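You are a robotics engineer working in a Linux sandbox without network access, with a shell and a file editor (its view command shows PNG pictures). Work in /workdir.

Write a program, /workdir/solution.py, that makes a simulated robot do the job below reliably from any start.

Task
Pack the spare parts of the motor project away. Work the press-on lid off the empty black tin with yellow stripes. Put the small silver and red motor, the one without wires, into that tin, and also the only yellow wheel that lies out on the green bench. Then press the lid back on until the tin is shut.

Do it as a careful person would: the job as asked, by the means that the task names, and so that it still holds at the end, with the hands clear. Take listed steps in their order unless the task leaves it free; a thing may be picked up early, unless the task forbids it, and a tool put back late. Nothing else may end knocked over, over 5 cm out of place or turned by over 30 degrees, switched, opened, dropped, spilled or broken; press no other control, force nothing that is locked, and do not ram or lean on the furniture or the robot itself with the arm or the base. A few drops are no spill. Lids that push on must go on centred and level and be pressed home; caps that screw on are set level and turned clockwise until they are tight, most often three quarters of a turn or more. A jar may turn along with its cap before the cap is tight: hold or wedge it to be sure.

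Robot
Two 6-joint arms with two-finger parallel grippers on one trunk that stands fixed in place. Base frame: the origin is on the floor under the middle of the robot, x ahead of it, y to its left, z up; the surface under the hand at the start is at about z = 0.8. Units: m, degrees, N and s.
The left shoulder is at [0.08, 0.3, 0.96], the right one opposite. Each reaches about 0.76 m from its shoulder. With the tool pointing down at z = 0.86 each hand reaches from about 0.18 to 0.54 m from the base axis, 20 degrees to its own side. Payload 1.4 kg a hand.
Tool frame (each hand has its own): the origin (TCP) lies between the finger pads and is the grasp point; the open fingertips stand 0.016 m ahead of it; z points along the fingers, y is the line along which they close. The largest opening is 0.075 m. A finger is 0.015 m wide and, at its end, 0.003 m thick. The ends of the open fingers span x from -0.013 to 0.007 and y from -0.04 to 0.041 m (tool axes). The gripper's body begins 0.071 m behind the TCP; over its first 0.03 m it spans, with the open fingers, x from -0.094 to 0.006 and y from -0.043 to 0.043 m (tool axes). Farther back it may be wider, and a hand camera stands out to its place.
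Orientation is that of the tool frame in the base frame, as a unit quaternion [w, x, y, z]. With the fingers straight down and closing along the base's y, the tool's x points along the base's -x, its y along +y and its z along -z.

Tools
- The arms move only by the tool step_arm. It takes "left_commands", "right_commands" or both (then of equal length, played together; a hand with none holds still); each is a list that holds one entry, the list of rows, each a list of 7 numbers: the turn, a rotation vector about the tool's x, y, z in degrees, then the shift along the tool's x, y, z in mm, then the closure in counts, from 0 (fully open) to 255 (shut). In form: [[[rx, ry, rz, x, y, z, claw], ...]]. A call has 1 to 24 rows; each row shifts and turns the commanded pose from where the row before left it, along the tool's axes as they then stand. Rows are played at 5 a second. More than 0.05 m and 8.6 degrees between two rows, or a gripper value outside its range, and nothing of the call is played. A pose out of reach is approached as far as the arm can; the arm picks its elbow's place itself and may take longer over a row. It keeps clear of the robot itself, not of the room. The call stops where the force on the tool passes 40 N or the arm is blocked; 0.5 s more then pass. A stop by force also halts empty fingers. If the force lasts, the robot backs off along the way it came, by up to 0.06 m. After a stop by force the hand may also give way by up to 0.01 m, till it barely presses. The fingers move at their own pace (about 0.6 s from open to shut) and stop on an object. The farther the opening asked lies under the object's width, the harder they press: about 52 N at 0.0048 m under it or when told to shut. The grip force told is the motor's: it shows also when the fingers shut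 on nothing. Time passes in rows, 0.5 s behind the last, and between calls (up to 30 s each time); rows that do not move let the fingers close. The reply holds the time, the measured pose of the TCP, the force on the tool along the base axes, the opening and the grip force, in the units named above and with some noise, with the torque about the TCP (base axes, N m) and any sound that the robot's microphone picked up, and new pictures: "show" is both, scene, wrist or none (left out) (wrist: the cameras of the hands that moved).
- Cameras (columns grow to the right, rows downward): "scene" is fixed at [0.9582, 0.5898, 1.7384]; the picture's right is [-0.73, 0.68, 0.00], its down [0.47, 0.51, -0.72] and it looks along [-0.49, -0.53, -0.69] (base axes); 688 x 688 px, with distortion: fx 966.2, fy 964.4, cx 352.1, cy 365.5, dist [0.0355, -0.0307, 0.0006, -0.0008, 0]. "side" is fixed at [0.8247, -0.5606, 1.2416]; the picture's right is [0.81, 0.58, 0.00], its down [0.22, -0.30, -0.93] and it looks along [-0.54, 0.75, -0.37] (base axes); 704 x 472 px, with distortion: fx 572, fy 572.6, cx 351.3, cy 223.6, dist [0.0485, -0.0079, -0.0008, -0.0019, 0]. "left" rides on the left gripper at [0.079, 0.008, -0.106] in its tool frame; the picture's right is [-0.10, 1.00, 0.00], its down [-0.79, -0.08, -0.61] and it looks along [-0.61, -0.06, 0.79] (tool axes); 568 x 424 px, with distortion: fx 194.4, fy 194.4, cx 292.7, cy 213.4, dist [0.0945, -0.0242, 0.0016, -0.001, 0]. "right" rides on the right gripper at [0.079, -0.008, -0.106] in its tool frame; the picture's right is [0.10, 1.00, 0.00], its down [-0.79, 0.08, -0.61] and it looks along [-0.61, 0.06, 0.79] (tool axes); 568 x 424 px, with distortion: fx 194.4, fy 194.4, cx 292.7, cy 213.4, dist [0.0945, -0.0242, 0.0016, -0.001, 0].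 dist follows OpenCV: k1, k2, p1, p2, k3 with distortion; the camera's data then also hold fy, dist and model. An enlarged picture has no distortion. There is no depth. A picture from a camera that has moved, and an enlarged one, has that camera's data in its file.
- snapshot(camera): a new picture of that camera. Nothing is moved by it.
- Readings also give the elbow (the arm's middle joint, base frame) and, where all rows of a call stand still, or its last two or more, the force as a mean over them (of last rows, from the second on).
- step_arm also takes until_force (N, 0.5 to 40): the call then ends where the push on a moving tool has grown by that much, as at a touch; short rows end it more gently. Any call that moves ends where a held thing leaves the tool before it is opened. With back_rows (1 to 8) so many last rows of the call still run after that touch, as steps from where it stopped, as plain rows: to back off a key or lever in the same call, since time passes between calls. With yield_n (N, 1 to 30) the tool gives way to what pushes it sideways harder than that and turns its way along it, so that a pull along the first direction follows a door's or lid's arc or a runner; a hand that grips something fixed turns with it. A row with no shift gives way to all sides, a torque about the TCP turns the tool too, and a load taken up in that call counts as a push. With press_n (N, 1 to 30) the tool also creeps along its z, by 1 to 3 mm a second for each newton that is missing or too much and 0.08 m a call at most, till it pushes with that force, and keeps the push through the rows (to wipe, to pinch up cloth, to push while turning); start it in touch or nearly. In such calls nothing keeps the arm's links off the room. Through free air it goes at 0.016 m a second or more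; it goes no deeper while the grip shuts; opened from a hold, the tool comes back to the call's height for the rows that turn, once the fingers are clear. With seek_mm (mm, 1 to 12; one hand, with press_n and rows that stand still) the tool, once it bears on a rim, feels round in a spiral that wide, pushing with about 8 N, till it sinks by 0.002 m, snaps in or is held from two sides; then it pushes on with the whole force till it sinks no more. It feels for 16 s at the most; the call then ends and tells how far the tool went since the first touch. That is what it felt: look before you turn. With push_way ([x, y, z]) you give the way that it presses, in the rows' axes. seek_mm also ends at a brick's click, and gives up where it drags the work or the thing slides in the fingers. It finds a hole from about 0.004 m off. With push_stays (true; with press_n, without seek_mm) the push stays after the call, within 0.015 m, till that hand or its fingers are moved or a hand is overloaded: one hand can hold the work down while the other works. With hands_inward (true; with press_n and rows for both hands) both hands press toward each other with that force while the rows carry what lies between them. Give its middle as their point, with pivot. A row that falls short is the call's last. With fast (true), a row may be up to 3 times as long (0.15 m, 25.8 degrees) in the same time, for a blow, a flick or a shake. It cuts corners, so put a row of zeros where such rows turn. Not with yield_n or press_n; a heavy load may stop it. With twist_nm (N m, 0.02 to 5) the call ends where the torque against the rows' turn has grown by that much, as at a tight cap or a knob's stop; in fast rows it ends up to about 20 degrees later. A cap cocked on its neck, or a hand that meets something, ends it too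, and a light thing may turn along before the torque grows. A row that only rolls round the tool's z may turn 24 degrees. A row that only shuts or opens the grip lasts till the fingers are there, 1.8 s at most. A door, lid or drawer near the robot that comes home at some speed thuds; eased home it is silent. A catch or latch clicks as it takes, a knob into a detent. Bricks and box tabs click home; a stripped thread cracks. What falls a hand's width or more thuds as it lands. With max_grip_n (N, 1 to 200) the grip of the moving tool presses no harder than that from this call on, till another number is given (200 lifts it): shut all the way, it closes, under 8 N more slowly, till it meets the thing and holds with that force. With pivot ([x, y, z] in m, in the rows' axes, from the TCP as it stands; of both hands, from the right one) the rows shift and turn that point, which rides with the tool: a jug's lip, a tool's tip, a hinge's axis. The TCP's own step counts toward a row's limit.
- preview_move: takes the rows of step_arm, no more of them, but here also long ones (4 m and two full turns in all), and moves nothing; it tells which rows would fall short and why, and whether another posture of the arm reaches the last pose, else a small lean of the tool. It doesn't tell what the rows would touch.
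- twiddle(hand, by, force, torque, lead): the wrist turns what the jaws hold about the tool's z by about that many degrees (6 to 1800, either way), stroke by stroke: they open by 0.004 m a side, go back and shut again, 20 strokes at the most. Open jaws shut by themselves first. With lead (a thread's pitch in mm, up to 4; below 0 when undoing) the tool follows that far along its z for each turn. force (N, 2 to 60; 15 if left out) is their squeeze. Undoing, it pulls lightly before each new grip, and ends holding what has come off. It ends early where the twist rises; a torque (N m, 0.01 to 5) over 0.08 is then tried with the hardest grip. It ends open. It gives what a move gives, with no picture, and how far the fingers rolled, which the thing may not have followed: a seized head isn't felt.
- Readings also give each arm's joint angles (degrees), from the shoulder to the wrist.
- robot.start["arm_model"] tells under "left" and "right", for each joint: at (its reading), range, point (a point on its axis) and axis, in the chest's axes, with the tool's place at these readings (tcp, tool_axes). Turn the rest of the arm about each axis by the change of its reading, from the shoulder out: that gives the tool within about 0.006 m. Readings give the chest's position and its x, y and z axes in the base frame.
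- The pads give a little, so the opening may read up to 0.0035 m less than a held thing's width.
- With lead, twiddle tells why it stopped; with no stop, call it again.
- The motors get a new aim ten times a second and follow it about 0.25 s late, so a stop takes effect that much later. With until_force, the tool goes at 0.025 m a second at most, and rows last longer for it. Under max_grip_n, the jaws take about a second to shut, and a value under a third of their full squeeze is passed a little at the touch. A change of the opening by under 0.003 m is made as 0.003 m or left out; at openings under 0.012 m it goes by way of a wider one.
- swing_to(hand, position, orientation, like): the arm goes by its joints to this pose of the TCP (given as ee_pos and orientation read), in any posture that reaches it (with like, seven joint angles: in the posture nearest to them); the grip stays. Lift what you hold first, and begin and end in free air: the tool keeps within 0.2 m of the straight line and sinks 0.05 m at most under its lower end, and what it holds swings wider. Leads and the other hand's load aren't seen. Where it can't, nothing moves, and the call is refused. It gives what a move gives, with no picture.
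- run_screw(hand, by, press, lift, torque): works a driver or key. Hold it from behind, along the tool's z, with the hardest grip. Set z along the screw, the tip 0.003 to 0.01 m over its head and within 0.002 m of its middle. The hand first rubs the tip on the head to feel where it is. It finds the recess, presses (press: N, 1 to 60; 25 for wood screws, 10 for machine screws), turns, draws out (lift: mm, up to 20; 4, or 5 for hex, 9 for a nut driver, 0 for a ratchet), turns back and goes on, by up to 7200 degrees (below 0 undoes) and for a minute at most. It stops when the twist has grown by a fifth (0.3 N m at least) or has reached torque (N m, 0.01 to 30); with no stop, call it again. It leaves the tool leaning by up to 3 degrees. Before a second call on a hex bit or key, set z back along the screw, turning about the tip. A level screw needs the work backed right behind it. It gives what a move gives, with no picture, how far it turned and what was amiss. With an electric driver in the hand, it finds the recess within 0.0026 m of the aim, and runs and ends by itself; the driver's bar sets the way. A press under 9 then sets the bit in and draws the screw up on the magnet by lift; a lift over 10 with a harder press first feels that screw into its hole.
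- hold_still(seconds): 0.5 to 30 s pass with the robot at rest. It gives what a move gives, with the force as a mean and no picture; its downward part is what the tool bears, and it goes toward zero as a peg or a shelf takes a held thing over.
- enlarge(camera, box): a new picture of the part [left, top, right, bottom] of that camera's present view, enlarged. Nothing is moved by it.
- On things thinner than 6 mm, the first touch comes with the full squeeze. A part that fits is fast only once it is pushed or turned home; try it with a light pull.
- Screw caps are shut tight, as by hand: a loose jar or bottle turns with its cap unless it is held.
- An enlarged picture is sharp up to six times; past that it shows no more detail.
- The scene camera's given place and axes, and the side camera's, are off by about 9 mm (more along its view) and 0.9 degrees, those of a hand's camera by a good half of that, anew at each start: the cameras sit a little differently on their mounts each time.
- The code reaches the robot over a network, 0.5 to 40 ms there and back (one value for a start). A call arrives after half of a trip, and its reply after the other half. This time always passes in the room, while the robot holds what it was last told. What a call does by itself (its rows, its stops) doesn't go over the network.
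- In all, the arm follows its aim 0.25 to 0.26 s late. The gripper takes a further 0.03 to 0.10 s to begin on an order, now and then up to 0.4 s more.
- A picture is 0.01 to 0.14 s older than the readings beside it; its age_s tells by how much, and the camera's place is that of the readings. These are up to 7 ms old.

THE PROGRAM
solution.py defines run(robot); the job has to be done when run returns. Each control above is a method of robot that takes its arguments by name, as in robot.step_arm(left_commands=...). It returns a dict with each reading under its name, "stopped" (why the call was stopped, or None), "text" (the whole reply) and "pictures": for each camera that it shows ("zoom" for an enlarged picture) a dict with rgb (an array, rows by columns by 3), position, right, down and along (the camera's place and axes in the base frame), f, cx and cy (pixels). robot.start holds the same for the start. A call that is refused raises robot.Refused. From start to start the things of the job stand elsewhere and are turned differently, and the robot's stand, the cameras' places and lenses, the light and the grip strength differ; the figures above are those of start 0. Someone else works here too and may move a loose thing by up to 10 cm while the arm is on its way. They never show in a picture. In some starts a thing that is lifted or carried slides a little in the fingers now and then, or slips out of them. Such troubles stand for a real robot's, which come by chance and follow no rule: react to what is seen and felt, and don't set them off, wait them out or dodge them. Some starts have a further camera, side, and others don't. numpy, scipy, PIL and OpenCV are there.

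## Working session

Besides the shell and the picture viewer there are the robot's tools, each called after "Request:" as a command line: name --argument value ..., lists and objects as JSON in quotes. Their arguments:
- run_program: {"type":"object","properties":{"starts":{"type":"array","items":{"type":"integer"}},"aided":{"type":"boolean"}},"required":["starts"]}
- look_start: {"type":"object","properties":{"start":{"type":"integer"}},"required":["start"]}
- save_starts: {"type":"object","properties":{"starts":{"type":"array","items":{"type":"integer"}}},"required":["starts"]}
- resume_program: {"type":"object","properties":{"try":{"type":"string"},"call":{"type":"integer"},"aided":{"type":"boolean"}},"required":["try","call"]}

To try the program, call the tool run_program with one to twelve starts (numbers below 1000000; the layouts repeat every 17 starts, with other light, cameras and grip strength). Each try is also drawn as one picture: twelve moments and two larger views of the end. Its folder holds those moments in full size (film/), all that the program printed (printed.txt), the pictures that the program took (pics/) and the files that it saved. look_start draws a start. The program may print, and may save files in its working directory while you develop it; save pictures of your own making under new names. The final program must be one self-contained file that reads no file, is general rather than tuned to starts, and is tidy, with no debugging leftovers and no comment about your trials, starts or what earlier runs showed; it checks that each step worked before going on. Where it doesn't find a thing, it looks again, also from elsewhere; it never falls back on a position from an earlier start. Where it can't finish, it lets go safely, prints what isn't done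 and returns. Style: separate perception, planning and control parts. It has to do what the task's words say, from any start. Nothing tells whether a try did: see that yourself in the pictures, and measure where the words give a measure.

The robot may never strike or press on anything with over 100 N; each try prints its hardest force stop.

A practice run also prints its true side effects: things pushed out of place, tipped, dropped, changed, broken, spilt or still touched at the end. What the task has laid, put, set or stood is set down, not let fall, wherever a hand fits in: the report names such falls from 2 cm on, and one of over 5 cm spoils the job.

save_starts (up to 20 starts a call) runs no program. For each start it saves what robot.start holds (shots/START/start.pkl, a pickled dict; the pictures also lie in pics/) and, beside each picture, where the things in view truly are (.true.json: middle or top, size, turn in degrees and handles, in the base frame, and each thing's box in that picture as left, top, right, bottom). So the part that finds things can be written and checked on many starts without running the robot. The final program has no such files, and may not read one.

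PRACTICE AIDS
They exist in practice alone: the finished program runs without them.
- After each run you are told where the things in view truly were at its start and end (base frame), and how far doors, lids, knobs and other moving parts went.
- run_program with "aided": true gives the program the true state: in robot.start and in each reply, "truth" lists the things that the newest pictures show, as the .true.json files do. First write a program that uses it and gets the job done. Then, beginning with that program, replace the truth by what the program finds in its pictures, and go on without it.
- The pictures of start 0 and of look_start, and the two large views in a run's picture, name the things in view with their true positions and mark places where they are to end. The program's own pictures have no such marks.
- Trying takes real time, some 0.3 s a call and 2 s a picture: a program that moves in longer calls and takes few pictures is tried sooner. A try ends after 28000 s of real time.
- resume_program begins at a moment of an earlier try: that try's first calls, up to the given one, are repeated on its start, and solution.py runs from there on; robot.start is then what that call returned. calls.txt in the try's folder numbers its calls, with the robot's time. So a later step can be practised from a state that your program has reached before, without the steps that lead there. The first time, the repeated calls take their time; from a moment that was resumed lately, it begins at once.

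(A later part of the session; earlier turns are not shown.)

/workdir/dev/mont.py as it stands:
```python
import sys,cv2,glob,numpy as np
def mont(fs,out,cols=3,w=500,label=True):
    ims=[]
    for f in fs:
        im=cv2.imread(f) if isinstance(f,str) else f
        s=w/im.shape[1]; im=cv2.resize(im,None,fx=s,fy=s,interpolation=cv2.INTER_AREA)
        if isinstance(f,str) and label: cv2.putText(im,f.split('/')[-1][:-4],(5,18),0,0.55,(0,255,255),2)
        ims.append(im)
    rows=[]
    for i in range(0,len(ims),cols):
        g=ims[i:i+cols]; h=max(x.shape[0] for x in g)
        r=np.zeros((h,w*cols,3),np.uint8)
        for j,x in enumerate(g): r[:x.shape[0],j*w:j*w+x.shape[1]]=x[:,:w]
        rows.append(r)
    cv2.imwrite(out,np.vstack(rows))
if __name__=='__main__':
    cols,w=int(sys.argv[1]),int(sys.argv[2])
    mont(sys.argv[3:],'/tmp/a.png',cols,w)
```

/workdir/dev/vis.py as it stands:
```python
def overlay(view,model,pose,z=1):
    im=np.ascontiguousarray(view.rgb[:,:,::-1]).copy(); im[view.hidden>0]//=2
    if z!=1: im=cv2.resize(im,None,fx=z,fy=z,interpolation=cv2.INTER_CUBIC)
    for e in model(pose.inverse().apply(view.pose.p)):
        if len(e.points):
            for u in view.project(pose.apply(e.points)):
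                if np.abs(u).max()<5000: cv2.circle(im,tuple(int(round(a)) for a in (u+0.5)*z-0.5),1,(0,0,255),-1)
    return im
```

```bash
cd /workdir && cat src/b_see.py
```

```text
# ---------------------------------------------------------------- perception: pictures and edge fitting

def given_pose(picture):
    axes = np.column_stack([picture["right"], picture["down"], picture["along"]])
    return Pose(np.array(picture["position"], float), Rotation.from_matrix(axes).as_matrix())


class View:
    """One picture, its camera, and maps of the colours that matter here."""

    def __init__(self, picture, pose=None):
        self.pose = pose or given_pose(picture)
        self.focal = np.array([picture["f"], picture.get("fy", picture["f"])])
        self.centre = np.array([picture["cx"], picture["cy"]])
        self.dist = np.asarray(picture.get("dist", np.zeros(5)), float)
        self.rgb = picture["rgb"]
        self.size = np.array(self.rgb.shape[1::-1])
        self.hidden = np.zeros(self.rgb.shape[:2], np.uint8)
        red, green, blue = cv2.split(cv2.GaussianBlur(self.rgb.astype(np.float32), (0, 0), 0.8))
        total = red + green + blue + 45
        self.maps = {
            "bench": np.clip((green - np.maximum(red, blue)) / total / 0.2, 0, 1),
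            "yellow": np.clip((np.minimum(red, green) - blue - 2 * np.maximum(green - red, 0)) / total / 0.1, 0, 1),
            "red": np.clip((red - green - 1.5 * np.abs(green - blue)) / total / 0.12, 0, 1),
            "warm": (red - blue) / 100,
            "light": total / 500,
        }
        self.maps["green"] = np.clip(self.maps["bench"] * 3 - 0.5, 0, 1)

    def depth(self, points):
        return (np.asarray(points, float) - self.pose.p) @ self.pose.axis

    def project(self, points):
        local = (np.asarray(points, float) - self.pose.p) @ self.pose.R
        depth = np.maximum(local[..., 2], 1e-3)
        x, y = local[..., 0] / depth, local[..., 1] / depth
        k1, k2, p1, p2, _ = self.dist
        r2 = np.minimum(x * x + y * y, 4.0)
        k = 1 + k1 * r2 + k2 * r2 * r2
        bent = [x * k + 2 * p1 * x * y + p2 * (r2 + 2 * x * x), y * k + p1 * (r2 + 2 * y * y) + 2 * p2 * x * y]
        return np.stack(bent, -1) * self.focal + self.centre

    def ray(self, pixels):
        """Directions in the base frame, scaled to unit depth."""
        flat = (np.asarray(pixels, float).reshape(-1, 1, 2) - self.centre) / self.focal
        xy = cv2.undistortPoints(flat, np.eye(3), self.dist).reshape(np.shape(pixels))
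        return np.concatenate([xy, np.ones_like(xy[..., :1])], -1) @ self.pose.R.T

    def on_level(self, pixels, height):
        rays = self.ray(pixels)
        return self.pose.p + rays * ((height - self.pose.p[2]) / rays[..., 2:])

    def scale(self, point):
        """Pixels per metre at a point."""
        return self.focal[0] / max(self.depth(point), 0.02)

    def shows(self, pixels, margin=2):
        inside = np.all((pixels > margin) & (pixels < self.size - 1 - margin), -1)
        column, row = np.moveaxis(np.clip(pixels, 0, self.size - 1).astype(int), -1, 0)
        return inside & (self.hidden[row, column] == 0)

    def sample(self, name, pixels):
        return map_coordinates(self.maps[name], [pixels[..., 1], pixels[..., 0]], order=1, mode="nearest")

    def colour(self, name, points):
        """A map's value where these points are seen; zero where they are out of sight."""
        pixels = self.project(points)
        return self.sample(name, pixels) * self.shows(pixels)

    def hide(self, solids, margin=0.0):
        """Leave out the pixels that these convex solids may cover."""
        for corners in solids:
            corners = corners[self.depth(corners) > 0.01]
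            if len(corners) > 2:
                hull = cv2.convexHull(np.clip(self.project(corners), -2e4, 2e4).astype(np.int32))
                cv2.fillConvexPoly(self.hidden, hull, 1)
                width = min(2 * margin * self.scale(corners.mean(0)), 200)
                cv2.polylines(self.hidden, [hull], True, 1, max(1, int(width)))

    def without(self, solid):
        other = copy.copy(self)
        other.hidden = self.hidden.copy()
        other.hide([solid])
        return other


@dataclass
class Edge:
    """A model edge: points, their tangents, and the way in which the named map rises across it (zero: either way)."""
    name: str
    points: np.ndarray
    tangents: np.ndarray
    rising: np.ndarray
    channel: str
    weight: float = 1.0

    def part(self, keep):
        return Edge(self.name, self.points[keep], self.tangents[keep], self.rising[keep], self.channel, self.weight)


@dataclass
class Fit:
    pose: Pose
    support: dict
    offset: np.ndarray = None

    def share(self, *names):
        """The share of these edges' points that were found where the model has them."""
        found = np.concatenate([self.support.get(name, np.zeros(0)) for name in names])
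        return found.mean() if len(found) >= 8 else 0.0

    @property
    def quality(self):
        return np.mean([self.share(name) for name in self.support] or [0.0])


def find_edge(view, pose, edge, reach):
    """Search across a model edge; gives its points, their image normals, where they were found, and how clearly."""
    pixels = view.project(pose.apply(edge.points))
    along = unit(view.project(pose.apply(edge.points + edge.tangents * 1e-4)) - pixels + 1e-12)
    normals = along[:, ::-1] * [1, -1]
    side = np.sum(normals * (view.project(pose.apply(edge.points + edge.rising * 1e-4)) - pixels), 1)
    normals *= np.where(side < 0, -1, 1)[:, None]
    keep = view.shows(pixels)
    pixels, normals, along = pixels[keep], normals[keep], along[keep]
    steps = np.arange(-int(reach) - 4, int(reach) + 4.1, 0.5)
    line = pixels[:, None] + steps[None, :, None] * normals[:, None]
    profile = np.mean([view.sample(edge.channel, line + k * along[:, None]) for k in (-1.5, 0, 1.5)], 0)
    slope = gaussian_filter1d(profile, 2.0, axis=1, order=1, mode="nearest") * 2
    if not edge.rising.any():
        slope = np.abs(slope)
    score = slope * view.shows(line) * np.exp(-0.5 * (steps / (reach + 1)) ** 2) * (np.abs(steps) <= reach)
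    rows, best = np.arange(len(pixels)), np.clip(score.argmax(1), 1, len(steps) - 2)
    before, peak, after = (slope[rows, best + k] for k in (-1, 0, 1))
    fine = np.clip(0.5 * (before - after) / np.minimum(before - 2 * peak + after, -1e-9), -1, 1)
    found = pixels + (steps[best] + 0.5 * fine)[:, None] * normals
    clarity = np.clip(peak / 0.05 - 0.3, 0, 1) * (score[rows, best] > 0)
    return edge.points[keep], normals, found, clarity


def fit_model(view, model, guess, slack, reaches=(20, 12, 7, 4, 2.5), play=0.3):
    """Fit a rigid edge model. `slack` is how far the pose may leave the guess (three shifts and three turns),
    and `play` how far an edge may lie from the model's (mm)."""
    state, nudges, support = np.zeros(6), np.eye(6) * 1e-5, {}
    prior, tolerance = 1 / np.square(slack), max(1.3, play * MM * view.scale(guess.p))
    for reach in np.maximum(reaches, tolerance):
        pose = guess.moved(state[:3], state[3:])
        edges = [e for e in model(pose.inverse().apply(view.pose.p)) if len(e.points)]
        matches = [find_edge(view, pose, e, reach) for e in edges]
        if sum(len(m[0]) for m in matches) < 12:
            return Fit(pose, {})
        points, normals, found, clarity = (np.concatenate(part) for part in zip(*matches))
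        trust = clarity * np.concatenate([np.full(len(m[0]), e.weight) for e, m in zip(edges, matches)])

        def misfit(x):
            return np.sum((view.project(guess.moved(x[:3], x[3:]).apply(points)) - found) * normals, 1)

        for spread in np.geomspace(reach, max(reach / 4, 0.6), 5):
            error = misfit(state)
            jacobian = np.column_stack([(misfit(state + d) - error) / 1e-5 for d in nudges])
            weights = trust / (1 + (error / spread) ** 2) ** 2 / (spread + 1) ** 2
            normal_matrix = jacobian.T @ (jacobian * weights[:, None]) + np.diag(prior)
            state -= np.linalg.solve(normal_matrix, jacobian.T @ (weights * error) + prior * state)
        good = (np.abs(misfit(state)) < tolerance) & (clarity > 0.2)
        parts = np.split(good, np.cumsum([len(m[0]) for m in matches])[:-1])
        support = {e.name: part for e, part in zip(edges, parts)}
    return Fit(guess.moved(state[:3], state[3:]), support)


def outlines(mask, least):
    contours, _ = cv2.findContours(mask.astype(np.uint8), cv2.RETR_EXTERNAL, cv2.CHAIN_APPROX_NONE)
    return [c[:, 0].astype(np.float32) for c in contours if len(c) >= 8 and cv2.contourArea(c) >= least]


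def yellow_discs(view, radius):
    """Where level yellow discs of this radius (mm) would lie; tried at several strengths, since glare pales them."""
    hue, saturation, value = cv2.split(cv2.cvtColor(cv2.GaussianBlur(view.rgb, (0, 0), 0.7), cv2.COLOR_RGB2HSV))
    yellow = (hue >= 13) & (hue <= 37) & (value > 50)
    found = []
    for outline in (c for level in (115, 80, 55, 35) for c in outlines(yellow & (saturation > level), 150)):
        if view.ray(outline)[:, 2].max() > -0.1:
            continue
        level = view.pose.p[2] - 0.1
        flat = (view.on_level(outline, level)[:, :2] / MM).astype(np.float32)
        centre, axes, _ = cv2.fitEllipse(flat)
        filled = cv2.contourArea(flat) / (np.pi / 4 * axes[0] * axes[1] + 1e-9)
        if min(axes) > 0.65 * max(axes) and 0.9 < filled < 1.1:
            way = np.array([centre[0] * MM, centre[1] * MM, level]) - view.pose.p
            breadth = np.ptp(flat @ unit(np.cross(UP, way) + 1e-9)[:2])
            middle = view.pose.p + way * 2 * radius / breadth
            if all(np.linalg.norm(middle - other) > 0.004 for other in found):
                found.append(middle)
    return found


# ---------------------------------------------------------------- perception: the things and their shapes

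SHAPE = dict(dot=[10.86, 73.32], lid=[31.7, 74.5], rim=[36.2, 70.3], band=[35.55, 65.1], foot=[36.33, 5.0],
             flank=[35.6, 0], mouth=[28.92, 66.9], dish=[12.1, 6.6], tyre=[14.88, 5.55], tread=[14.95, 0.55],
             loose_dot=[10.86, 1.8], loose_top=[31.7, 3.0], loose_foot=[31.7, 2.0])


def circle(name, channel, radial, axial=0.0, count=90, weight=1.0):
    """The level circle SHAPE[name]; the map rises `radial` outward and `axial` upward across it."""
    out = heading(np.arange(count) * 360 / count)
    return Edge(name, ring(*SHAPE[name], count), np.cross(UP, out), out * radial + UP * axial, channel, weight)


def far_half(edge, eye, sign=1):
    return edge.part(sign * np.sum((edge.points - eye)[:, :2] * edge.points[:, :2], 1) > 0)


def in_sight(edge, eye, cylinders):
    """The part of an edge that no upright cylinder (radius, bottom, top) hides from the eye."""
    keep = np.ones(len(edge.points), bool)
    way = eye - edge.points
    for radius, bottom, top in np.array(cylinders) * MM:
        ends = np.sort((np.array([bottom, top]) - edge.points[:, 2:]) / (way[:, 2:] + 1e-12), 1)
        low, high = np.clip(ends, 0, 1).T
        nearest = -np.sum(edge.points[:, :2] * way[:, :2], 1) / np.sum(way[:, :2] ** 2, 1)
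        passing = edge.points[:, :2] + np.clip(nearest, low, high)[:, None] * way[:, :2]
        keep &= (high <= low) | (np.linalg.norm(passing, axis=1) > radius)
    return edge.part(keep)


def sight_radius(edge, eye, height):
    """How far from the axis (mm) the lines of sight to an edge pass this height (mm)."""
    return apart(eye + (edge.points - eye) * ((height * MM - eye[2]) / (edge.points[:, 2:] - eye[2])), 0) / MM


def flanks(eye, radius, heights):
    """The two straight outlines of an upright cylinder."""
    spread = np.degrees(np.arccos(min(radius * MM / np.hypot(*eye[:2]), 1.0)))
    out = heading(bearing(eye) + np.repeat([-spread, spread], len(heights)))
    points = (out * radius + np.outer(np.tile(heights, 2), UP)) * MM
    return Edge("flank", points, np.tile(UP, (len(out), 1)), out, "bench", 0.5)


def tin_body(eye):
    collar = (37.5, 67.0, 71.0)
    return [
        circle("rim", "bench", 1, count=120),
        in_sight(circle("band", "warm", 0, -1), eye, [(35.0, 0, 69.5), (36.6, 68.0, 71.0)]),
        in_sight(circle("foot", "bench", 1, weight=0.5), eye, [(35.6, 4, 69), collar]),
        in_sight(flanks(eye, SHAPE["flank"][0], np.arange(10, 60, 2.0)), eye, [collar]),
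    ]


def open_tin(eye):
    mouth = circle("mouth", "warm", -1)
    return tin_body(eye) + [mouth.part(sight_radius(mouth, eye, 71) < 32)]


def shut_tin(eye):
    rim, *rest = tin_body(eye)
    lid = circle("lid", "bench", 1)
    return [in_sight(rim, eye, [(32.5, 71.5, 75.0)]), *rest, lid.part(sight_radius(lid, eye, 70) > 37.2),
            circle("dot", "warm", -1, count=60, weight=2.0)]


def loose_lid(eye):
    return [circle("loose_dot", "warm", -1, count=60, weight=2.0),
            far_half(circle("loose_top", "bench", 1), eye), far_half(circle("loose_foot", "bench", 1), eye, -1)]


def wheel(eye):
    return [circle("dish", "light", -1, count=60, weight=2.0),
            far_half(circle("tyre", "bench", 1), eye), far_half(circle("tread", "bench", 1), eye, -1)]


def lid_dot(_eye):
    return [circle("dot", "warm", -1, count=60)]


def crisp_dot(_eye):
    """Colour bleeds out of an over-exposed dot, which brightness does not."""
    return [circle("dot", "warm", -1, count=60, weight=0.1), circle("dot", "light", 0, count=60)]


def fits_from(view, model, guesses, disc, lean=0.06, play=0.3):
    """Fits that start from the yellow discs near the first guess and from the guesses, best first."""
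    radius, height = SHAPE[disc]
    discs = [Pose(middle - guesses[0].axis * height * MM, guesses[0].R) for middle in yellow_discs(view, radius)]
    seeds = [d for d in discs if np.linalg.norm(d.p - guesses[0].p) < 0.06][:2] + guesses
    fits = [fit_model(view, model, seed, [0.015] * 3 + [lean, lean, 1e-4], play=play) for seed in seeds]
    return sorted((f for f in fits if f.pose.angle_to(guesses[0]) < 4 * np.degrees(lean)), key=lambda f: -f.quality)


def lid_on_tin(view, guesses):
    """The tin and a lid that lies on it, each fitted by itself; the fit's `offset` is the lid's from its home."""
    for dot in fits_from(view, lid_dot, guesses, "dot", 0.02)[:1]:
        if dot.share("dot") > 0.7:
            dot.pose = fit_model(view, crisp_dot, dot.pose, [0.015] * 3 + [0.02, 0.02, 1e-4], (2.5, 2)).pose
            beside = view.without(dot.pose.apply(np.vstack([ring(32.5, z, 24) for z in (71.5, 75)])))
            fits = [fit_model(beside, tin_body, guess, [0.015] * 3 + [0.03, 0.03, 1e-4]) for guess in guesses + [dot.pose]]
            body, middle = max(fits, key=lambda f: f.quality), UP * SHAPE["dot"][1] * MM
            offset = dot.pose.apply(middle) - body.pose.apply(middle)
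            if body.share("band") > 0.5 and body.share("rim", "foot") > 0.4 and apart(offset, 0) < 0.036 and abs(offset[2]) < 0.008:
                return Fit(body.pose, {**body.support, **dot.support}, offset)
    return None


def inspect_tin(view, guesses):
    """The tin; its fit has an `offset` if the lid is on it, and none if it is open."""
    for fit in fits_from(view, shut_tin, guesses, "dot"):
        if fit.share("dot") > 0.7 and fit.share("rim") > 0.45 and fit.share("band", "flank") > 0.3:
            parts = lid_on_tin(view, [fit.pose])
            if parts and np.linalg.norm(parts.offset) > 0.001:
                return parts
            return Fit(fit.pose, fit.support, parts.offset if parts else np.zeros(3))
    for fit in fits_from(view, open_tin, guesses, "mouth"):
        inside = view.project(fit.pose.apply(ring(19, 67, 24)))
        golden = view.sample("yellow", inside)[view.shows(inside)]
        if fit.share("rim") > 0.45 and max(fit.share("mouth"), fit.share("band")) > 0.5 and (len(golden) < 8 or golden.mean() > 0.65):
            return lid_on_tin(view, [fit.pose]) or fit
    return lid_on_tin(view, guesses)


def inspect_lid(view, guesses):
    fits = fits_from(view, loose_lid, guesses, "loose_dot", 0.1, play=0.8)
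    return next((f for f in fits if f.share("loose_dot") > 0.6 and f.share("loose_top", "loose_foot") > 0.3), None)


def inspect_wheel(view, guesses):
    for fit in fits_from(view, wheel, guesses, "dish", play=0.8):
        dish, tyre = (view.colour("warm", fit.pose.apply(ring(r, 6))).mean() for r in (9, 13.4))
        if fit.share("dish") > 0.6 and fit.share("tyre", "tread") > 0.4 and dish > tyre + 0.1:
            return fit
    return None


def prism(ends, radius, angles):
    """Corners of a part of the motor, whose x runs from the shaft to the red cap; angles go round that axis."""
    angles = np.radians(angles)
    return np.array([[x, radius * np.cos(a), 7.6 + radius * np.sin(a)] for x in ends for a in angles]) * MM


FLATTED = (-50, -25, 0, 25, 50, 130, 155, 180, 205, 230)
MOTOR_CAN = prism((-11.75, 7.05), 9.4, FLATTED)
MOTOR_CAP = prism((7.05, 11.75), 9.4, FLATTED)
MOTOR_ROOF = prism((-11.75, 7.05), 9.4, (39, 50, 130, 141))
MOTOR_NOSE = prism((-13.5, -11.75), 3, range(0, 360, 45)), prism((-20.7, -11.75), 1.3, range(0, 360, 60))


def inspect_motor(view, guesses):
    """Match the motor's red cap, roof and shaft as regions; its sides only mirror the bench."""
    return max(filter(None, (match_motor(view, guess) for guess in guesses)), key=lambda f: f.quality, default=None)


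def match_motor(view, guess):
    pixels, zoom = 112, 1.6 / MM / view.scale(guess.p)
    corner = view.project(guess.p + UP * 0.008) - pixels / 2 / zoom
    warp = np.array([[zoom, 0, -zoom * corner[0]], [0, zoom, -zoom * corner[1]]])
    seen = 1 - view.hidden.astype(np.float32)
    solid = (1 - view.maps["green"]) * np.clip(4 * view.maps["light"] - 0.3, 0.3, 1)
    red, solid, seen = (cv2.warpAffine(m * seen, warp, (pixels, pixels)) for m in (view.maps["red"], solid, 1))

    def region(pose, corners):
        hull = cv2.convexHull(((view.project(pose.apply(corners)) - corner) * zoom * 16).astype(np.int32))
        return cv2.fillConvexPoly(np.zeros((pixels, pixels), np.uint8), hull, 255, cv2.LINE_8, 4) / np.float32(255) * seen

    def regions(pose):
        eye, clear = pose.inverse().apply(view.pose.p), 1 - region(pose, MOTOR_CAN)
        cap = region(pose, MOTOR_CAP) * (clear if eye[0] < 0.007 else 1)
        nose = np.maximum(*(region(pose, part) for part in MOTOR_NOSE)) * (clear if eye[0] > -0.012 else 1)
        return cap, np.max([cap, nose, region(pose, MOTOR_ROOF)], 0)

    def score(pose):
        cap, whole = regions(pose)
        return ((cap * (2.5 * red - 1)).sum() + (whole * (2 * solid - 1)).sum()) / 1000 - 0.02 * ((pose.p[2] - guess.p[2]) / 0.01) ** 2

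    starts = [guess]
    for patch, along in ((red, 0.010), (solid, 0.0)):
        if patch.sum() > 25:
            pixel = np.array([patch.sum(0), patch.sum(1)]) @ np.arange(pixels) / patch.sum() / zoom + corner
            foot = view.on_level(pixel, guess.p[2] + 0.012) - UP * 0.012
            starts += [Pose(foot - heading(yaw) * along, yawed(yaw)) for yaw in range(0, 360, 15)]
    best = max(starts, key=score)
    away, level = unit(best.p - view.pose.p) * 4, score(best)
    for step in np.array([2, 1, 0.5, 0.25]) * MM:
        for _ in range(8):
            moves = [(way * step, 0 * UP) for way in (best.R[:, 0], best.R[:, 1], away)]
            moves += [(best.R[:, 1] * step * pivot, UP * step * 60) for pivot in (-0.6, 0)]
            trials = [best.moved(sign * shift, sign * spin) for shift, spin in moves for sign in (-1, 1)]
            scores = [score(trial) for trial in trials]
            if max(scores) <= level:
                break
            best, level = trials[np.argmax(scores)], max(scores)
    cap, whole = regions(best)
    near = cv2.dilate(whole, np.ones((15, 15), np.uint8))
    cap_match, outline = (np.minimum(a, b * near).sum() / (np.maximum(a, b * near).sum() + 1) for a, b in ((cap, red), (whole, solid)))
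    fit = Fit(best, {"cap": np.full(8, cap_match), "outline": np.full(8, outline)})
    return fit if outline > 0.65 or outline > 0.5 and cap_match > 0.3 or outline > 0.3 and cap_match > 0.7 else None


@dataclass(frozen=True)
class Kind:
    """A thing of the job. `marks` are circles that bear its colour, `body` circles that lie within its outline;
    `proof` names the shares of its fit that tell it from other things where it is not expected."""
    name: str
    radius: float
    height: float
    colour: str
    marks: tuple
    body: tuple
    inspect: Callable
    proof: tuple = ()

    @property
    def middle(self):
        return UP * self.height / 2

    @property
    def bound(self):
        return np.hypot(self.radius, self.height / 2)


TIN = Kind("tin", 0.0365, 0.075, "yellow", ((4, 72), (36, 63)), ((30, 72), (30, 38), (30, 8)), inspect_tin)
LID = Kind("lid", 0.0355, 0.004, "yellow", ((4, 2),), ((14, 2), (26, 2)), inspect_lid)
WHEEL = Kind("wheel", 0.015, 0.007, "yellow", ((5, 6),), ((6, 6), (12, 5)), inspect_wheel)
MOTOR = Kind("motor", 0.017, 0.016, "red", ((10, 13),), ((3, 15),), inspect_motor, (("cap", 0.55), ("outline", 0.70)))


def candidates(view, kind, places, count):
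    """Those of the places where this picture most looks like the thing, best first."""
    places = places[view.shows(view.project(places + kind.middle))]
    marks = np.sort(view.colour(kind.colour, places[:, None] + np.vstack([ring(*m) for m in kind.marks])), 1)
    mark = marks[:, -2:].mean(1)
    places, mark = places[mark > 0.1], mark[mark > 0.1]
    body = view.project(places[:, None] + np.vstack([ring(*b) for b in kind.body]))
    solid = np.mean((1 - view.sample("green", body)) * np.where(view.shows(body), 1, 0.5), 1)
    sight = unit(places + kind.middle - view.pose.p)
    across = unit(np.cross(sight, UP) + 1e-9)
    halo = ring((kind.bound + 0.008) / MM, 0, 16)[:, :2] @ np.stack([across, np.cross(sight, across)], 1)
    free = view.colour("green", (places + kind.middle)[:, None] + halo).mean(1)
    score = np.sqrt(mark) * solid ** 2 * free
    found = []
    while len(found) < count and score.max(initial=0) > 0.12:
        found.append(standing(places[score.argmax()]))
        score[apart(places, found[-1].p) < kind.bound + 0.01] = 0
    return found


def recognise(view, kind, guess):
    """The thing's fit in a close view of about the right place, or None."""
    span = (-kind.bound - 0.015, kind.bound + 0.015)
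    places = bench_grid(span, span, 0.002) - UP * BENCH + guess.p
    others = [c for c in candidates(view, kind, places, 1) if apart(c.p, guess.p) > 0.002]
    return kind.inspect(view, [guess] + others)


def best_of(fits):
    """The best of these fits; the rest is not looked at once one is beyond doubt."""
    best = None
    for fit in filter(None, fits):
        best = fit if best is None or fit.quality > best.quality else best
        if best.quality > 0.75:
            break
    return best


def looks_bare(view, places, radius):
    """For each place, whether the bench is seen bare this far round it."""
    disc = np.vstack([ring(r, 0, int(r) + 1) for r in np.arange(0, radius / MM + 1, 6)])
    return (view.colour("green", places[:, None] + disc) > 0.3).mean(1) > 0.99


# ---------------------------------------------------------------- perception: the hand's own fingers

TIP = np.array([0.0, 0.0, 0.016])
FINGER_SECTIONS = ((0, -5, 2.7), (24, -31, 7), (43, -51, 14), (55, -72, 19), (62, -95, 21))


def finger_solids(width):
    """Each finger's corners in the tool frame, from its sections (back from the tip, far edge, thickness)."""
    return [np.array([[x, side * (width / MM / 2 + y), 16 - back] for back, far, thick in FINGER_SECTIONS
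                      for x in (6, far) for y in (0, thick)]) * MM for side in (-1, 1)]


def fingertips(width):
    def model(_eye):
        back, edges = np.arange(2.0, 20.0, 0.75), []
        for name, side in (("minus", -1), ("plus", 1)):
            outer = [[6.0, side * (width / MM / 2 + 2.67 + 0.18 * b), 16 - b] for b in back]
            apex = [[6.0, side * (width / MM / 2 + y), 15.6] for y in np.linspace(1.3, 1.9, 8)]
            edges += [Edge(name, np.array(outer) * MM, np.tile([0, side * 0.18, -1.0], (len(outer), 1)),
                           np.tile([0, side, 0.0], (len(outer), 1)), "bench"),
                      Edge(name + " tip", np.array(apex) * MM, np.tile([0, 1.0, 0], (8, 1)), np.tile(UP, (8, 1)), "bench")]
        return edges
    return model


def find_fingertips(view, tool, width):
    """The tool's pose as this hand's camera sees it against the bench, or None."""
    grid = np.stack(np.meshgrid(*[np.arange(-85, 86)] * 2), -1).reshape(-1, 2)
    rays = []
    for side in (-1, 1):
        y = side * (width / MM / 2 + np.array([1.6, 2.0, 2.4, 2.8, 3.5, 1.6, 3.8, 4.4, 5.0, 6.2, -1.0]))
        z = [14.8, 13.0, 10.0, 6.0, 0.0, 17.2, 15.0, 11.0, 7.0, 0.0, 16.5]
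        probes = view.project(tool.apply(np.column_stack([np.full(11, 6.0), y, z]) * MM))
        bench = np.minimum(view.sample("bench", probes[None] + grid[:, None]), 0.6)
        best = np.argmax(bench @ [-2, -1, -1, -1, -1, 2, 1, 1, 1, 0.5, 0.5])
        rays.append(unit(view.ray(probes[0] + grid[best])))
    normal = unit(np.cross(*rays))
    across = unit(tool.R[:, 1] - normal * (normal @ tool.R[:, 1]))
    axes = turn(np.cross(tool.R[:, 1], across)) @ tool.R
    feet = [ray / np.linalg.norm(ray - across * (ray @ across)) for ray in rays]
    distance = (width + 3.2 * MM) / max((feet[1] - feet[0]) @ across, 1e-3)
    middle = view.pose.p + distance * (feet[0] + feet[1]) / 2
    guess = Pose(middle - axes @ np.array([6.0, 0, 14.8]) * MM, axes)
    fit = fit_model(view, fingertips(width), guess, [0.01] * 3 + [0.005] * 3, (7, 4, 2.5))
    trusted = all(fit.share(name) > 0.6 for name in ("minus", "plus", "minus tip", "plus tip"))
    return fit.pose if trusted and np.linalg.norm(fit.pose.p - tool.p) < 0.025 else None
```

```bash
cd /workdir && cat src/d_ctl.py; ls runs | tail -8; sed -n 1,40p runs/040_start111/printed.txt
```

```text
# ---------------------------------------------------------------- control

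class Setback(Exception):
    """Something did not go as planned; the step is to be taken up afresh."""


def close_up(robot, camera, view, point, half):
    """An enlarged picture of what lies within `half` of a point, or None if that is outside the view."""
    pixel = view.project(point)
    if view.depth(point) < 0.03 or np.any(pixel < 0) or np.any(pixel > view.size):
        return None
    span = np.minimum(half * view.scale(point) / view.size.min(), 0.5) * view.size
    corner = np.clip(pixel - span, 0, view.size - 2 * span)
    return robot.enlarge(camera=camera, box=[int(v) for v in (*corner, *(corner + 2 * span))])["pictures"]["zoom"]


def within(along, across, up, roll=1.0):
    """How closely a hand is to be placed: mm along the grip, across it and upward, and degrees between its fingers' heights."""
    return np.array([along * MM, across * MM, up * MM, *np.radians([roll, 1.3, 1.5])])


class Arm:
    """One arm with its gripper and camera.

    The joints are soft and stick, so each is aimed beyond its goal: by its `PLAY` in the way that it
    last went, by a learnt `trim` for its sag, and by what it takes to push with a wanted force.
    """
    PLAY = np.radians([0.1, 0.45, 0.17, 0.15, 0.1, 0.1])
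    MOST_TRIM = np.radians([1.5, 2.0, 2.0, 3.0, 3.0, 3.0])
    STIFFNESS = np.array([80.0, 80.0, 80.0, 10.0, 10.0, 10.0])
    FULL_WIDTH = 0.075

    def __init__(self, robot, side, hear):
        self.robot, self.side, self.hear, self.reply = robot, side, hear, robot.start
        self.outward = 1 if side == "left" else -1
        self.links = Links(np.array(robot.start["chest position"]) + [0.06, 0.3 * self.outward, 0])
        self.skew = IDENTITY
        self.mount = IDENTITY
        self.trim = np.zeros(6)
        self.claw = 0
        self.shunned = []
        self.load, self.load_pose = None, IDENTITY
        self._restart_from_reading()
        picture = robot.snapshot(camera=side)["pictures"][side]
        self.lens = View(picture)
        self.eye = self.reading.inverse() @ given_pose(picture)

    # -- readings

    @property
    def reading(self):
        w, x, y, z = self.reply[self.side + "_orientation"]
        return Pose(np.array(self.reply[self.side + "_ee_pos"], float), Rotation.from_quat([x, y, z, w]).as_matrix())

    @property
    def pose(self):
        """The tool's pose, with the lean taken out that level things have shown its reading to have."""
        return self.reading @ self.skew

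    @property
    def tip(self):
        return self.pose.apply(TIP)

    @property
    def width(self):
        return self.reply[self.side + "_width"]

    @property
    def load_tilt(self):
        """The fingers' tilt at which the load is level."""
        x, _, z = self.load_pose.axis
        return np.degrees(np.arctan2(-x, -z))

    # -- motion

    def stance(self, thing, height, tilts, **options):
        return choose_stance(self.links, thing, height, tilts, shunned=self.shunned, **options)

    def _restart_from_reading(self):
        self.aim = self.reading
        self.joints = self.links.solve(self.aim)
        self.wanted, self.sense = self.joints, np.zeros(6)

    def _solve(self, pose):
        return self.links.solve(pose @ self.skew.inverse())

    def _rows_to(self, target):
        count = int(max(np.linalg.norm(target.p - self.aim.p) / 0.045, self.aim.angle_to(target) / 8)) + 1
        poses = [self.aim.toward(target, k / count) for k in range(count + 1)]
        self.aim = target
        steps = [a.inverse() @ b for a, b in zip(poses, poses[1:])]
        return [[*np.degrees(turn_vector(s.R)).tolist(), *(s.p / MM).tolist(), self.claw] for s in steps]

    def _send(self, rows, **options):
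        for first in range(0, len(rows), 24):
            self.reply = self.robot.step_arm(**{self.side + "_commands": [rows[first:first + 24]]}, **options)
            self.hear(str(self.reply.get("heard") or ""))
            head = self.reply["text"].split("time_s")[0].strip()  #D
            if head: dbg("TEXT", head[:300])  #D
            if self.reply["stopped"]:
                self._restart_from_reading()
                raise Setback(f"the {self.side} arm was stopped: {self.reply['stopped']}")

    def _follow(self, path, pushes=None):
        rows = []
        for joints, push in zip(path, pushes if pushes is not None else np.zeros(len(path))):
            wanted = joints + self.trim - self.links.forward(joints)[1][2] * push / self.STIFFNESS
            self.sense = np.where(np.abs(wanted - self.wanted) > 2e-4, np.sign(wanted - self.wanted), self.sense)
            self.joints, self.wanted = joints, wanted
            rows += self._rows_to(self.links.forward(wanted + self.PLAY * self.sense)[0])
        self._send(rows)

    def travel(self, target):
        """Go by the joints, easing in and out, through free air."""
        start, end = self.joints, self._solve(target)
        count = int(max(np.linalg.norm(target.p - self.pose.p) / 0.022, np.degrees(np.abs(end - start)).max() / 4)) + 2
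        self._follow([start + (end - start) * (1 - np.cos(np.pi * k / count)) / 2 for k in range(1, count + 1)])

    def slide(self, target, step=0.010):
        """Go in a straight line."""
        start = self.links.forward(self.joints)[0] @ self.skew
        count = int(max(np.linalg.norm(target.p - start.p) / step, start.angle_to(target) / 4)) + 1
        self._follow([self._solve(start.toward(target, k / count)) for k in range(1, count + 1)])

    def miss(self, target):
        """What the fingertips lack to the target, as shifts and turns along the grip, across it and upward; and those axes."""
        across = unit(target.R[:, 1] * [1, 1, 0])
        axes = np.kron(np.eye(2), [np.cross(across, UP), across, UP])
        return axes @ [*(target.apply(TIP) - self.tip), *turn_vector(target.R @ self.pose.R.T)], axes

    def place(self, target, tolerance):
        """Go in a straight line through free air, and correct until the reading agrees.

        The shoulder sticks most, so the last corrections are left to the other joints.
        """
        self.slide(target)
        for gain in (0.7,) * 6 + (0.4,) * 6:
            error, axes = self.miss(target)
            if np.all(np.abs(error) < tolerance):
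                break
            jacobian = self.links.forward(self.joints)[1]
            jacobian[:3] += np.cross(jacobian[3:].T, target.R @ TIP).T
            effect = axes @ jacobian / tolerance[:, None]
            for stays in (1, []):
                usable = effect.copy()
                usable[:, stays] = 0
                change = np.linalg.lstsq(usable, error / tolerance, rcond=None)[0]
                if np.abs(usable @ change - error / tolerance).max() < 0.7:
                    break
            change[np.abs(effect * change).max(0) < 0.4] = 0
            self.trim = np.clip(self.trim + gain * change, -self.MOST_TRIM, self.MOST_TRIM)
            self._follow([self.joints])
        STATS.append((gain, np.abs(self.miss(target)[0] / tolerance).max(), 1))  #D

    def rise(self, height=HOVER, step=0.012):
        """Lift the fingertips straight up to this height over the bench, or as near to it as is within reach."""
        for lift in np.arange(BENCH + height - self.tip[2], 0.003, -0.005):
            target = self.pose.moved(UP * lift)
            if self.links.margin(target) > -10:
                return self.slide(target, step)

    def touch_down(self, target, reach=0.016):
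        """Sink to the target and up to `reach` beyond, until the hand stops following; gives the fingertips' height."""
        heights = []
        trace = []  #D
        for depth in np.arange(0.0, reach + 0.0121, 0.003):
            goal = target.moved(-UP * depth)
            self.slide(goal, 0.004)
            heights.append(self.tip[2])
            trace.append((self.tip - target.apply(TIP)) / MM)  #D
            if len(heights) > 2 and heights[-3] - heights[-1] < 0.001 and self.pose.p[2] - goal.p[2] > 0.007:
                self.slide(target.moved(UP * (self.pose.p[2] - target.p[2] - 0.003)))
                dbg("    touch z", np.array(trace)[:, 2].round(1), "xy", trace[0][:2].round(1), trace[-1][:2].round(1), "eased", ((self.tip - target.apply(TIP)) / MM).round(1))  #D
                return self.tip[2]
        dbg("    touch z", np.array(trace)[:, 2].round(1))  #D
        raise Setback("the hand met nothing where it should have")

    def push_down(self, force):
        """Bear straight down on what the fingertips stand on."""
        self._follow([self.joints] * 5, [force * 0.6, force * 0.8, force, force, force])

    def tip_back(self, angle, force):
        """Lean the fingers further about their tips, while bearing down."""
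        start = self.links.forward(self.joints)[0] @ self.skew
        turns = [turn(start.R[:, 1] * -np.radians(a)) @ start.R for a in (angle / 2, angle)]
        self._follow([self._solve(Pose(start.apply(TIP) - axes @ TIP, axes)) for axes in turns], [force] * 2)

    def grip(self, width, force=200):
        self.claw = int(np.clip(round(255 * (1 - width / self.FULL_WIDTH)), 0, 255))
        self._send([[0, 0, 0, 0, 0, 0, self.claw]] * 3, max_grip_n=force)

    # -- the camera

    @property
    def camera(self):
        return (self.pose @ self.eye @ self.mount).p

    def _view(self, picture):
        view = View(picture, self.pose @ self.reading.inverse() @ given_pose(picture) @ self.mount)
        view.hide([self.pose.apply(solid) for solid in finger_solids(self.width)], 0.001)
        return view

    def hide_load(self, view):
        if self.load:
            radius, height = self.load.radius / MM, self.load.height / MM
            view.hide([(self.pose @ self.load_pose).apply(np.vstack([ring(radius, -2, 24), ring(radius, height, 24)]))])

    def _enlarge(self, point, half):
        self.lens.pose = self.pose @ self.eye @ self.mount
        return close_up(self.robot, self.side, self.lens, point, half)

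    def wide_view(self):
        return self._view(self.robot.snapshot(camera=self.side)["pictures"][self.side])

    def close_view(self, point, half):
        picture = self._enlarge(point, half)
        return picture and self._view(picture)

    @property
    def calibrated(self):
        return self.mount is not IDENTITY

    def calibrate(self):
        """Tie the camera to the fingertips; they have to be open, with bare bench behind them."""
        view = View(self._enlarge(self.pose.apply([0.006, 0, 0.005]), 0.046))
        seen = find_fingertips(view, self.reading, self.width)
        if seen is not None:
            self.mount = view.pose.inverse() @ self.reading @ seen.inverse() @ view.pose
        dbg("calibrate", self.side, seen is not None and (self.mount.p / MM).round(1), np.degrees(turn_vector(self.mount.R)))  #D
        return seen is not None

    def level_by(self, thing):
        """Correct the tool's lean by a thing that is known to stand level; gives that thing's corrected pose."""
        before = self.pose
        self.skew = Pose(np.zeros(3), self.reading.R.T @ upright(thing.axis).T @ before.R)
        return self.pose @ before.inverse() @ thing


039_start107
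039_start108
040_start103
040_start104
040_start108
040_start110
040_start111
040_start112
[3] calibrate left [-4.2  4.3  6.7] [-0.01 -0.01 -0.25]
[4] calibrate right [-0.5 -1.3 -9.2] [-0.03  0.01 -0.1 ]
[10]     see tin #6 None None None
[11]     see tin #7 None None None
[12]     see tin #8 None None None
[14]     see tin #10 [372.3  59.3 808. ] lean 0.4 rim 66 band 97 foot 96 flank 62 dot 100
[16]     see motor #12 [ 461.5 -122.3  802.8] lean 0.0 cap 94 outline 81
[18]     see wheel #14 [390.1 297.8 800.8] lean 1.0 dish 100 tyre 100 tread 100
[18] DONE getting ready
[18] engage tin left -60 20 0.075 44 [372.26  59.31 800.  ]
[20]     see tin #15 None None None
[22]     see tin #17 None None None
[23]     see tin #18 None None None
[24]     see tin #19 None None None
Setback: the tin is not where it was
[30]     see tin #21 None None None
[31]     see tin #22 None None None
[32]     see tin #23 None None None
[34]     see tin #25 [372.1  59.6 807.7] lean 0.5 rim 65 band 97 foot 96 flank 60 dot 100
[34] engage tin right 110 26 0.075 33 [372.07  59.65 800.  ]
[37]     see tin #26 [364.1  80.4 801.8] lean 2.6 rim 99 band 100 foot 95 flank 57 dot 100
[41]     see tin #27 [370.   81.3 801.2] lean 0.3 rim 89 band 100 foot 95 flank 63 dot 100
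[41]   line_up tin h 95.8 err [-2.  -1.  -0.1] [ 0.2  0.6 -0.1]
[48]     see tin #28 [370.8  79.4 801.3] lean 0.1 rim 78 band 100 foot 93 flank 62 dot 100
[48]   line_up tin h 81.2 err [-1.7 -0.8  1.5] [0.  0.3 0.4]
[62]     see tin #29 [369.2  80.8 801.2] lean 0.2 rim 76 band 97 foot 98 flank 57 dot 100
[62]   line_up tin h 71.2 err [3.5 0.6 0.9] [-0.3 -0.8 -0.5]
[68]     see tin #30 [369.5  80.5 801.6] lean 0.1 rim 76 band 97 foot 98 flank 57 dot 100
[68]   line_up tin h 71.8 err [-1.   0.4  0.3] [ 0.  -0.5 -0.5]
[68]   pry h 70.4 latched True offset [-1.37  3.06 -2.33]
[75]   pry w 70.2 push 69.9 full 68.6 tip 68.6 tip 68.6 tip 68.6 tip 68.6 True
[78]     see tin #31 [371.5  81.2 801.6] lean 0.3 rim 72 band 100 foot 98 flank 71 dot 100
[92]     see tin #32 [371.4  82.  802.1] lean 0.7 rim 75 band 97 foot 98 flank 71 dot 100
[92]   line_up tin h 73.3 err [ 0.3  1.1 -1.3] [-0.  -1.  -0.3]
[102]     see tin #33 [371.   81.7 801.9] lean 0.0 rim 70 band 100 foot 100 flank 70 dot 100
[102]   line_up tin h 72.3 err [ 0.6 -0.2 -0.3] [-0.1 -0.2 -0.1]
[102]   pry h 70.3 latched True offset [-0.95  1.49 -1.27]
[105]     heard pop
[105]   pry w 69.1 push 69.1 full 68.6 False
[109]     see tin #34 None None None
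```

```bash
cd /workdir/dev && cat show.py | head -30; python3 show.py 040_start111 4 400 5 6 9 10 15 16 17 26; cat debug.py | head -60
```

```text
from lib import *
run=sys.argv[1]; ims=[]
for k in map(int,sys.argv[4:]): ims.append(cv2.imread(picfile(run,k)))
mont(ims,'/tmp/a.png',int(sys.argv[2]),int(sys.argv[3]))
import pickle
np.set_printoptions(precision=2, suppress=True, linewidth=200)
STATS, LOG, SPY = [], [], {"n": 0, "truth": {}, "t": 0, "pic": 0}
class Spy:
    def __init__(s, r): s._r = r; s.start = r.start; s.Refused = r.Refused
    def __getattr__(s, name):
        def call(**k):
            SPY["n"] += 1
            r = getattr(s._r, name)(**k)
            SPY["t"] = r.get("time_s", SPY["t"])
            for c in r.get("pictures", {}): SPY["pic"] += 1
            for t in r.get("truth", []): SPY["truth"][t["name"]] = t
            return r
        return call
def dbg(*a): print("[%d]" % SPY["n"], *a)
def log_fit(kind, view, guess, fit, arm=None):
    if not view: return
    tp = lambda p: (p.p.copy(), p.R.copy())
    sh = fit and {n: round(float(fit.share(n)), 2) for n in fit.support}
    LOG.append(dict(pic=SPY["pic"], kind=kind.name, cam=tp(view.pose), guess=tp(guess), fit=fit and tp(fit.pose), share=sh,
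                    hidden=np.packbits(view.hidden), tool=arm and tp(arm.pose), side=arm and arm.side, load=arm and arm.load and arm.load.name,
                    skew=arm and turn_vector(arm.skew.R), truth={k: v for k, v in SPY["truth"].items() if k in ("lid", "empty wax polish tin", "spare motor", "push-on toy wheel")}))
    dbg("    see", kind.name, "#%d" % SPY["pic"], fit and (fit.pose.p / MM).round(1), fit and "lean %.1f" % fit.pose.lean, sh and " ".join("%s %d" % (k, v * 100) for k, v in sh.items()))
def finish():
    pickle.dump(LOG, open("log.pkl", "wb"))
    S = np.array(STATS or [(0, 0, 0)])
    print("calls", SPY["n"], "t", SPY["t"], "looks", len(LOG), "place: n", len(S), "iters %.1f" % S[:, 0].mean(), "unsettled", int((S[:, 1] > S[:, 2]).sum()))
    print("." * 1900)
```

View /tmp/a.png

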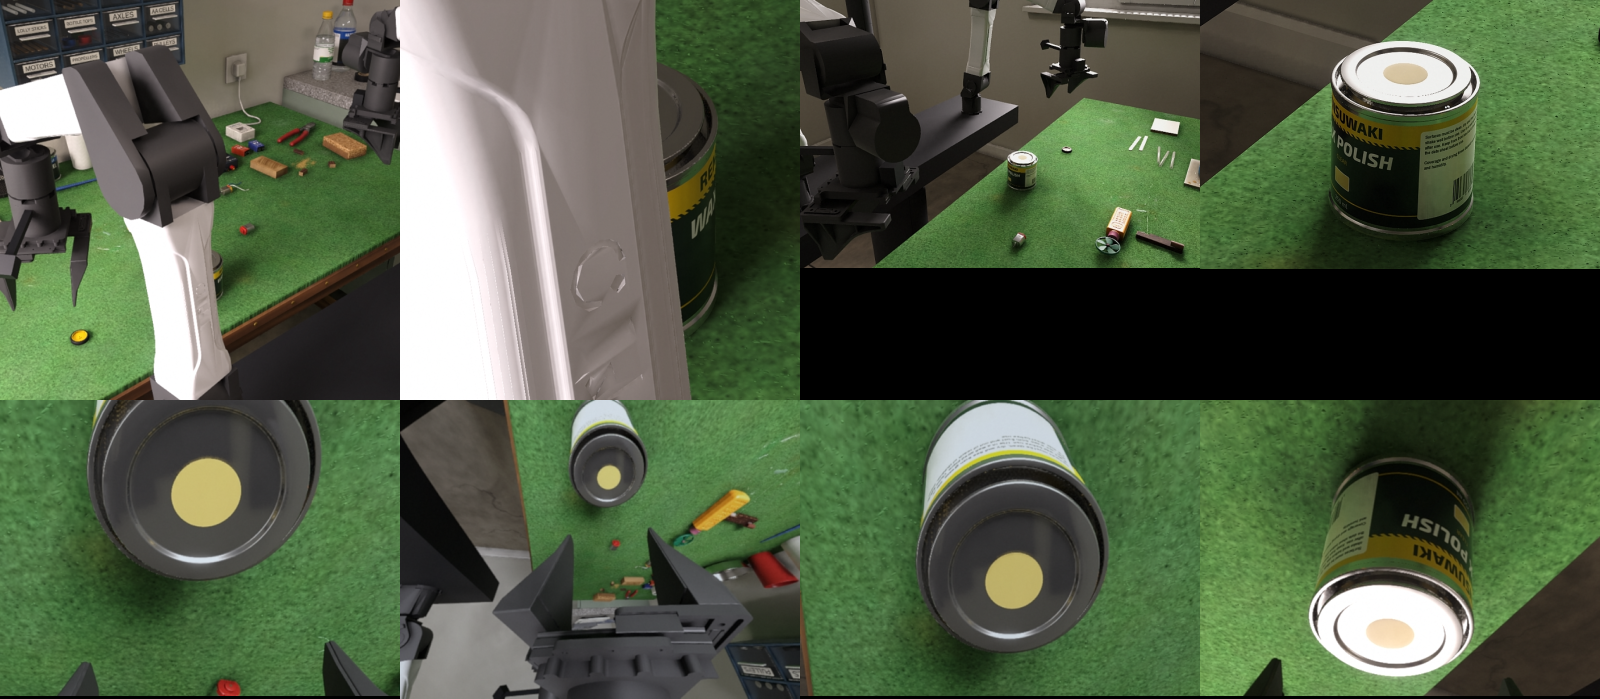

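```bash
cd /workdir/dev && cat lib.py | head -80; cat t_all.py
```

```text
import sys,glob,json,pickle,os
sys.path.insert(0,'/workdir/dev')
from mont import mont
for _f in sorted(glob.glob('/workdir/src/[a-e]_*.py')): exec(compile(open(_f).read(),_f,'exec'))
exec(open('/workdir/dev/vis.py').read())
np.set_printoptions(precision=3,suppress=True,linewidth=180)
def loadcam(f):
    c=json.load(open(f[:-4]+'.json')); c={k:(np.array(v) if isinstance(v,list) else v) for k,v in c.items()}
    c['rgb']=cv2.imread(f)[:,:,::-1].copy(); return c
def truths(s):
    T={}
    for f in glob.glob(f'/workdir/shots/{s}/pics/000_*.true.json'):
        for t in json.load(open(f))['things']: T.setdefault(t['name'],t)
    return T
NAMES={'tin':'empty wax polish tin','motor':'spare motor','wheel':'push-on toy wheel','lid':'lid'}
def picfile(run,k):
    return sorted((f for f in glob.glob(f'/workdir/runs/{run}/pics/*.png') if not os.path.basename(f).startswith('000_')),key=lambda f:int(os.path.basename(f).split('_')[0]))[k-1]
def logview(run,e):
    v=View(loadcam(picfile(run,e['pic'])),Pose(*e['cam'])); v.hidden=np.unpackbits(e['hidden'])[:v.hidden.size].reshape(v.hidden.shape).copy(); return v
def loadlog(run): return pickle.load(open(f'/workdir/runs/{run}/log.pkl','rb'))
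KINDS={'tin':TIN,'lid':LID,'wheel':WHEEL,'motor':MOTOR}
def draw_motor(v,pose):
    im=v.rgb[:,:,::-1].copy()
    for P,c in ((MOTOR_CAP,(255,255,0)),(MOTOR_CAN,(255,0,255)),(MOTOR_ROOF,(0,255,255)),(MOTOR_NOSE[0],(0,255,255)),(MOTOR_NOSE[1],(0,255,255))):
        cv2.polylines(im,[cv2.convexHull(v.project(pose.apply(P)).astype(np.int32))],True,c,1)
    return im
from lib import *
from multiprocessing import Pool
def one(a):
    run,e=a
    v=logview(run,e); k=KINDS[e['kind']]
    f=recognise(v,k,Pose(*e['guess']))
    return run,e,f
if __name__=='__main__':
    jobs=[(r.split('/')[-1],e) for pat in sys.argv[2:] for r in sorted(glob.glob('/workdir/runs/'+pat)) for e in loadlog(r.split('/')[-1]) if e['kind']==sys.argv[1]]
    print(len(jobs))
    with Pool(2) as p: R=p.map(one,jobs)
    for run,e,f in R:
        o=e['fit']
        if (o is None)!=(f is None) or f is None or np.linalg.norm(o[0]-f.pose.p)>0.002 or (set(e['share'])!=set(f.support)):
            print(run,e['pic'],e['side'],e['load'],'old',o and (o[0]*1000).round(),'new',f and (f.pose.p*1000).round(),f and {k:round(float(f.share(k)),2) for k in f.support})
```

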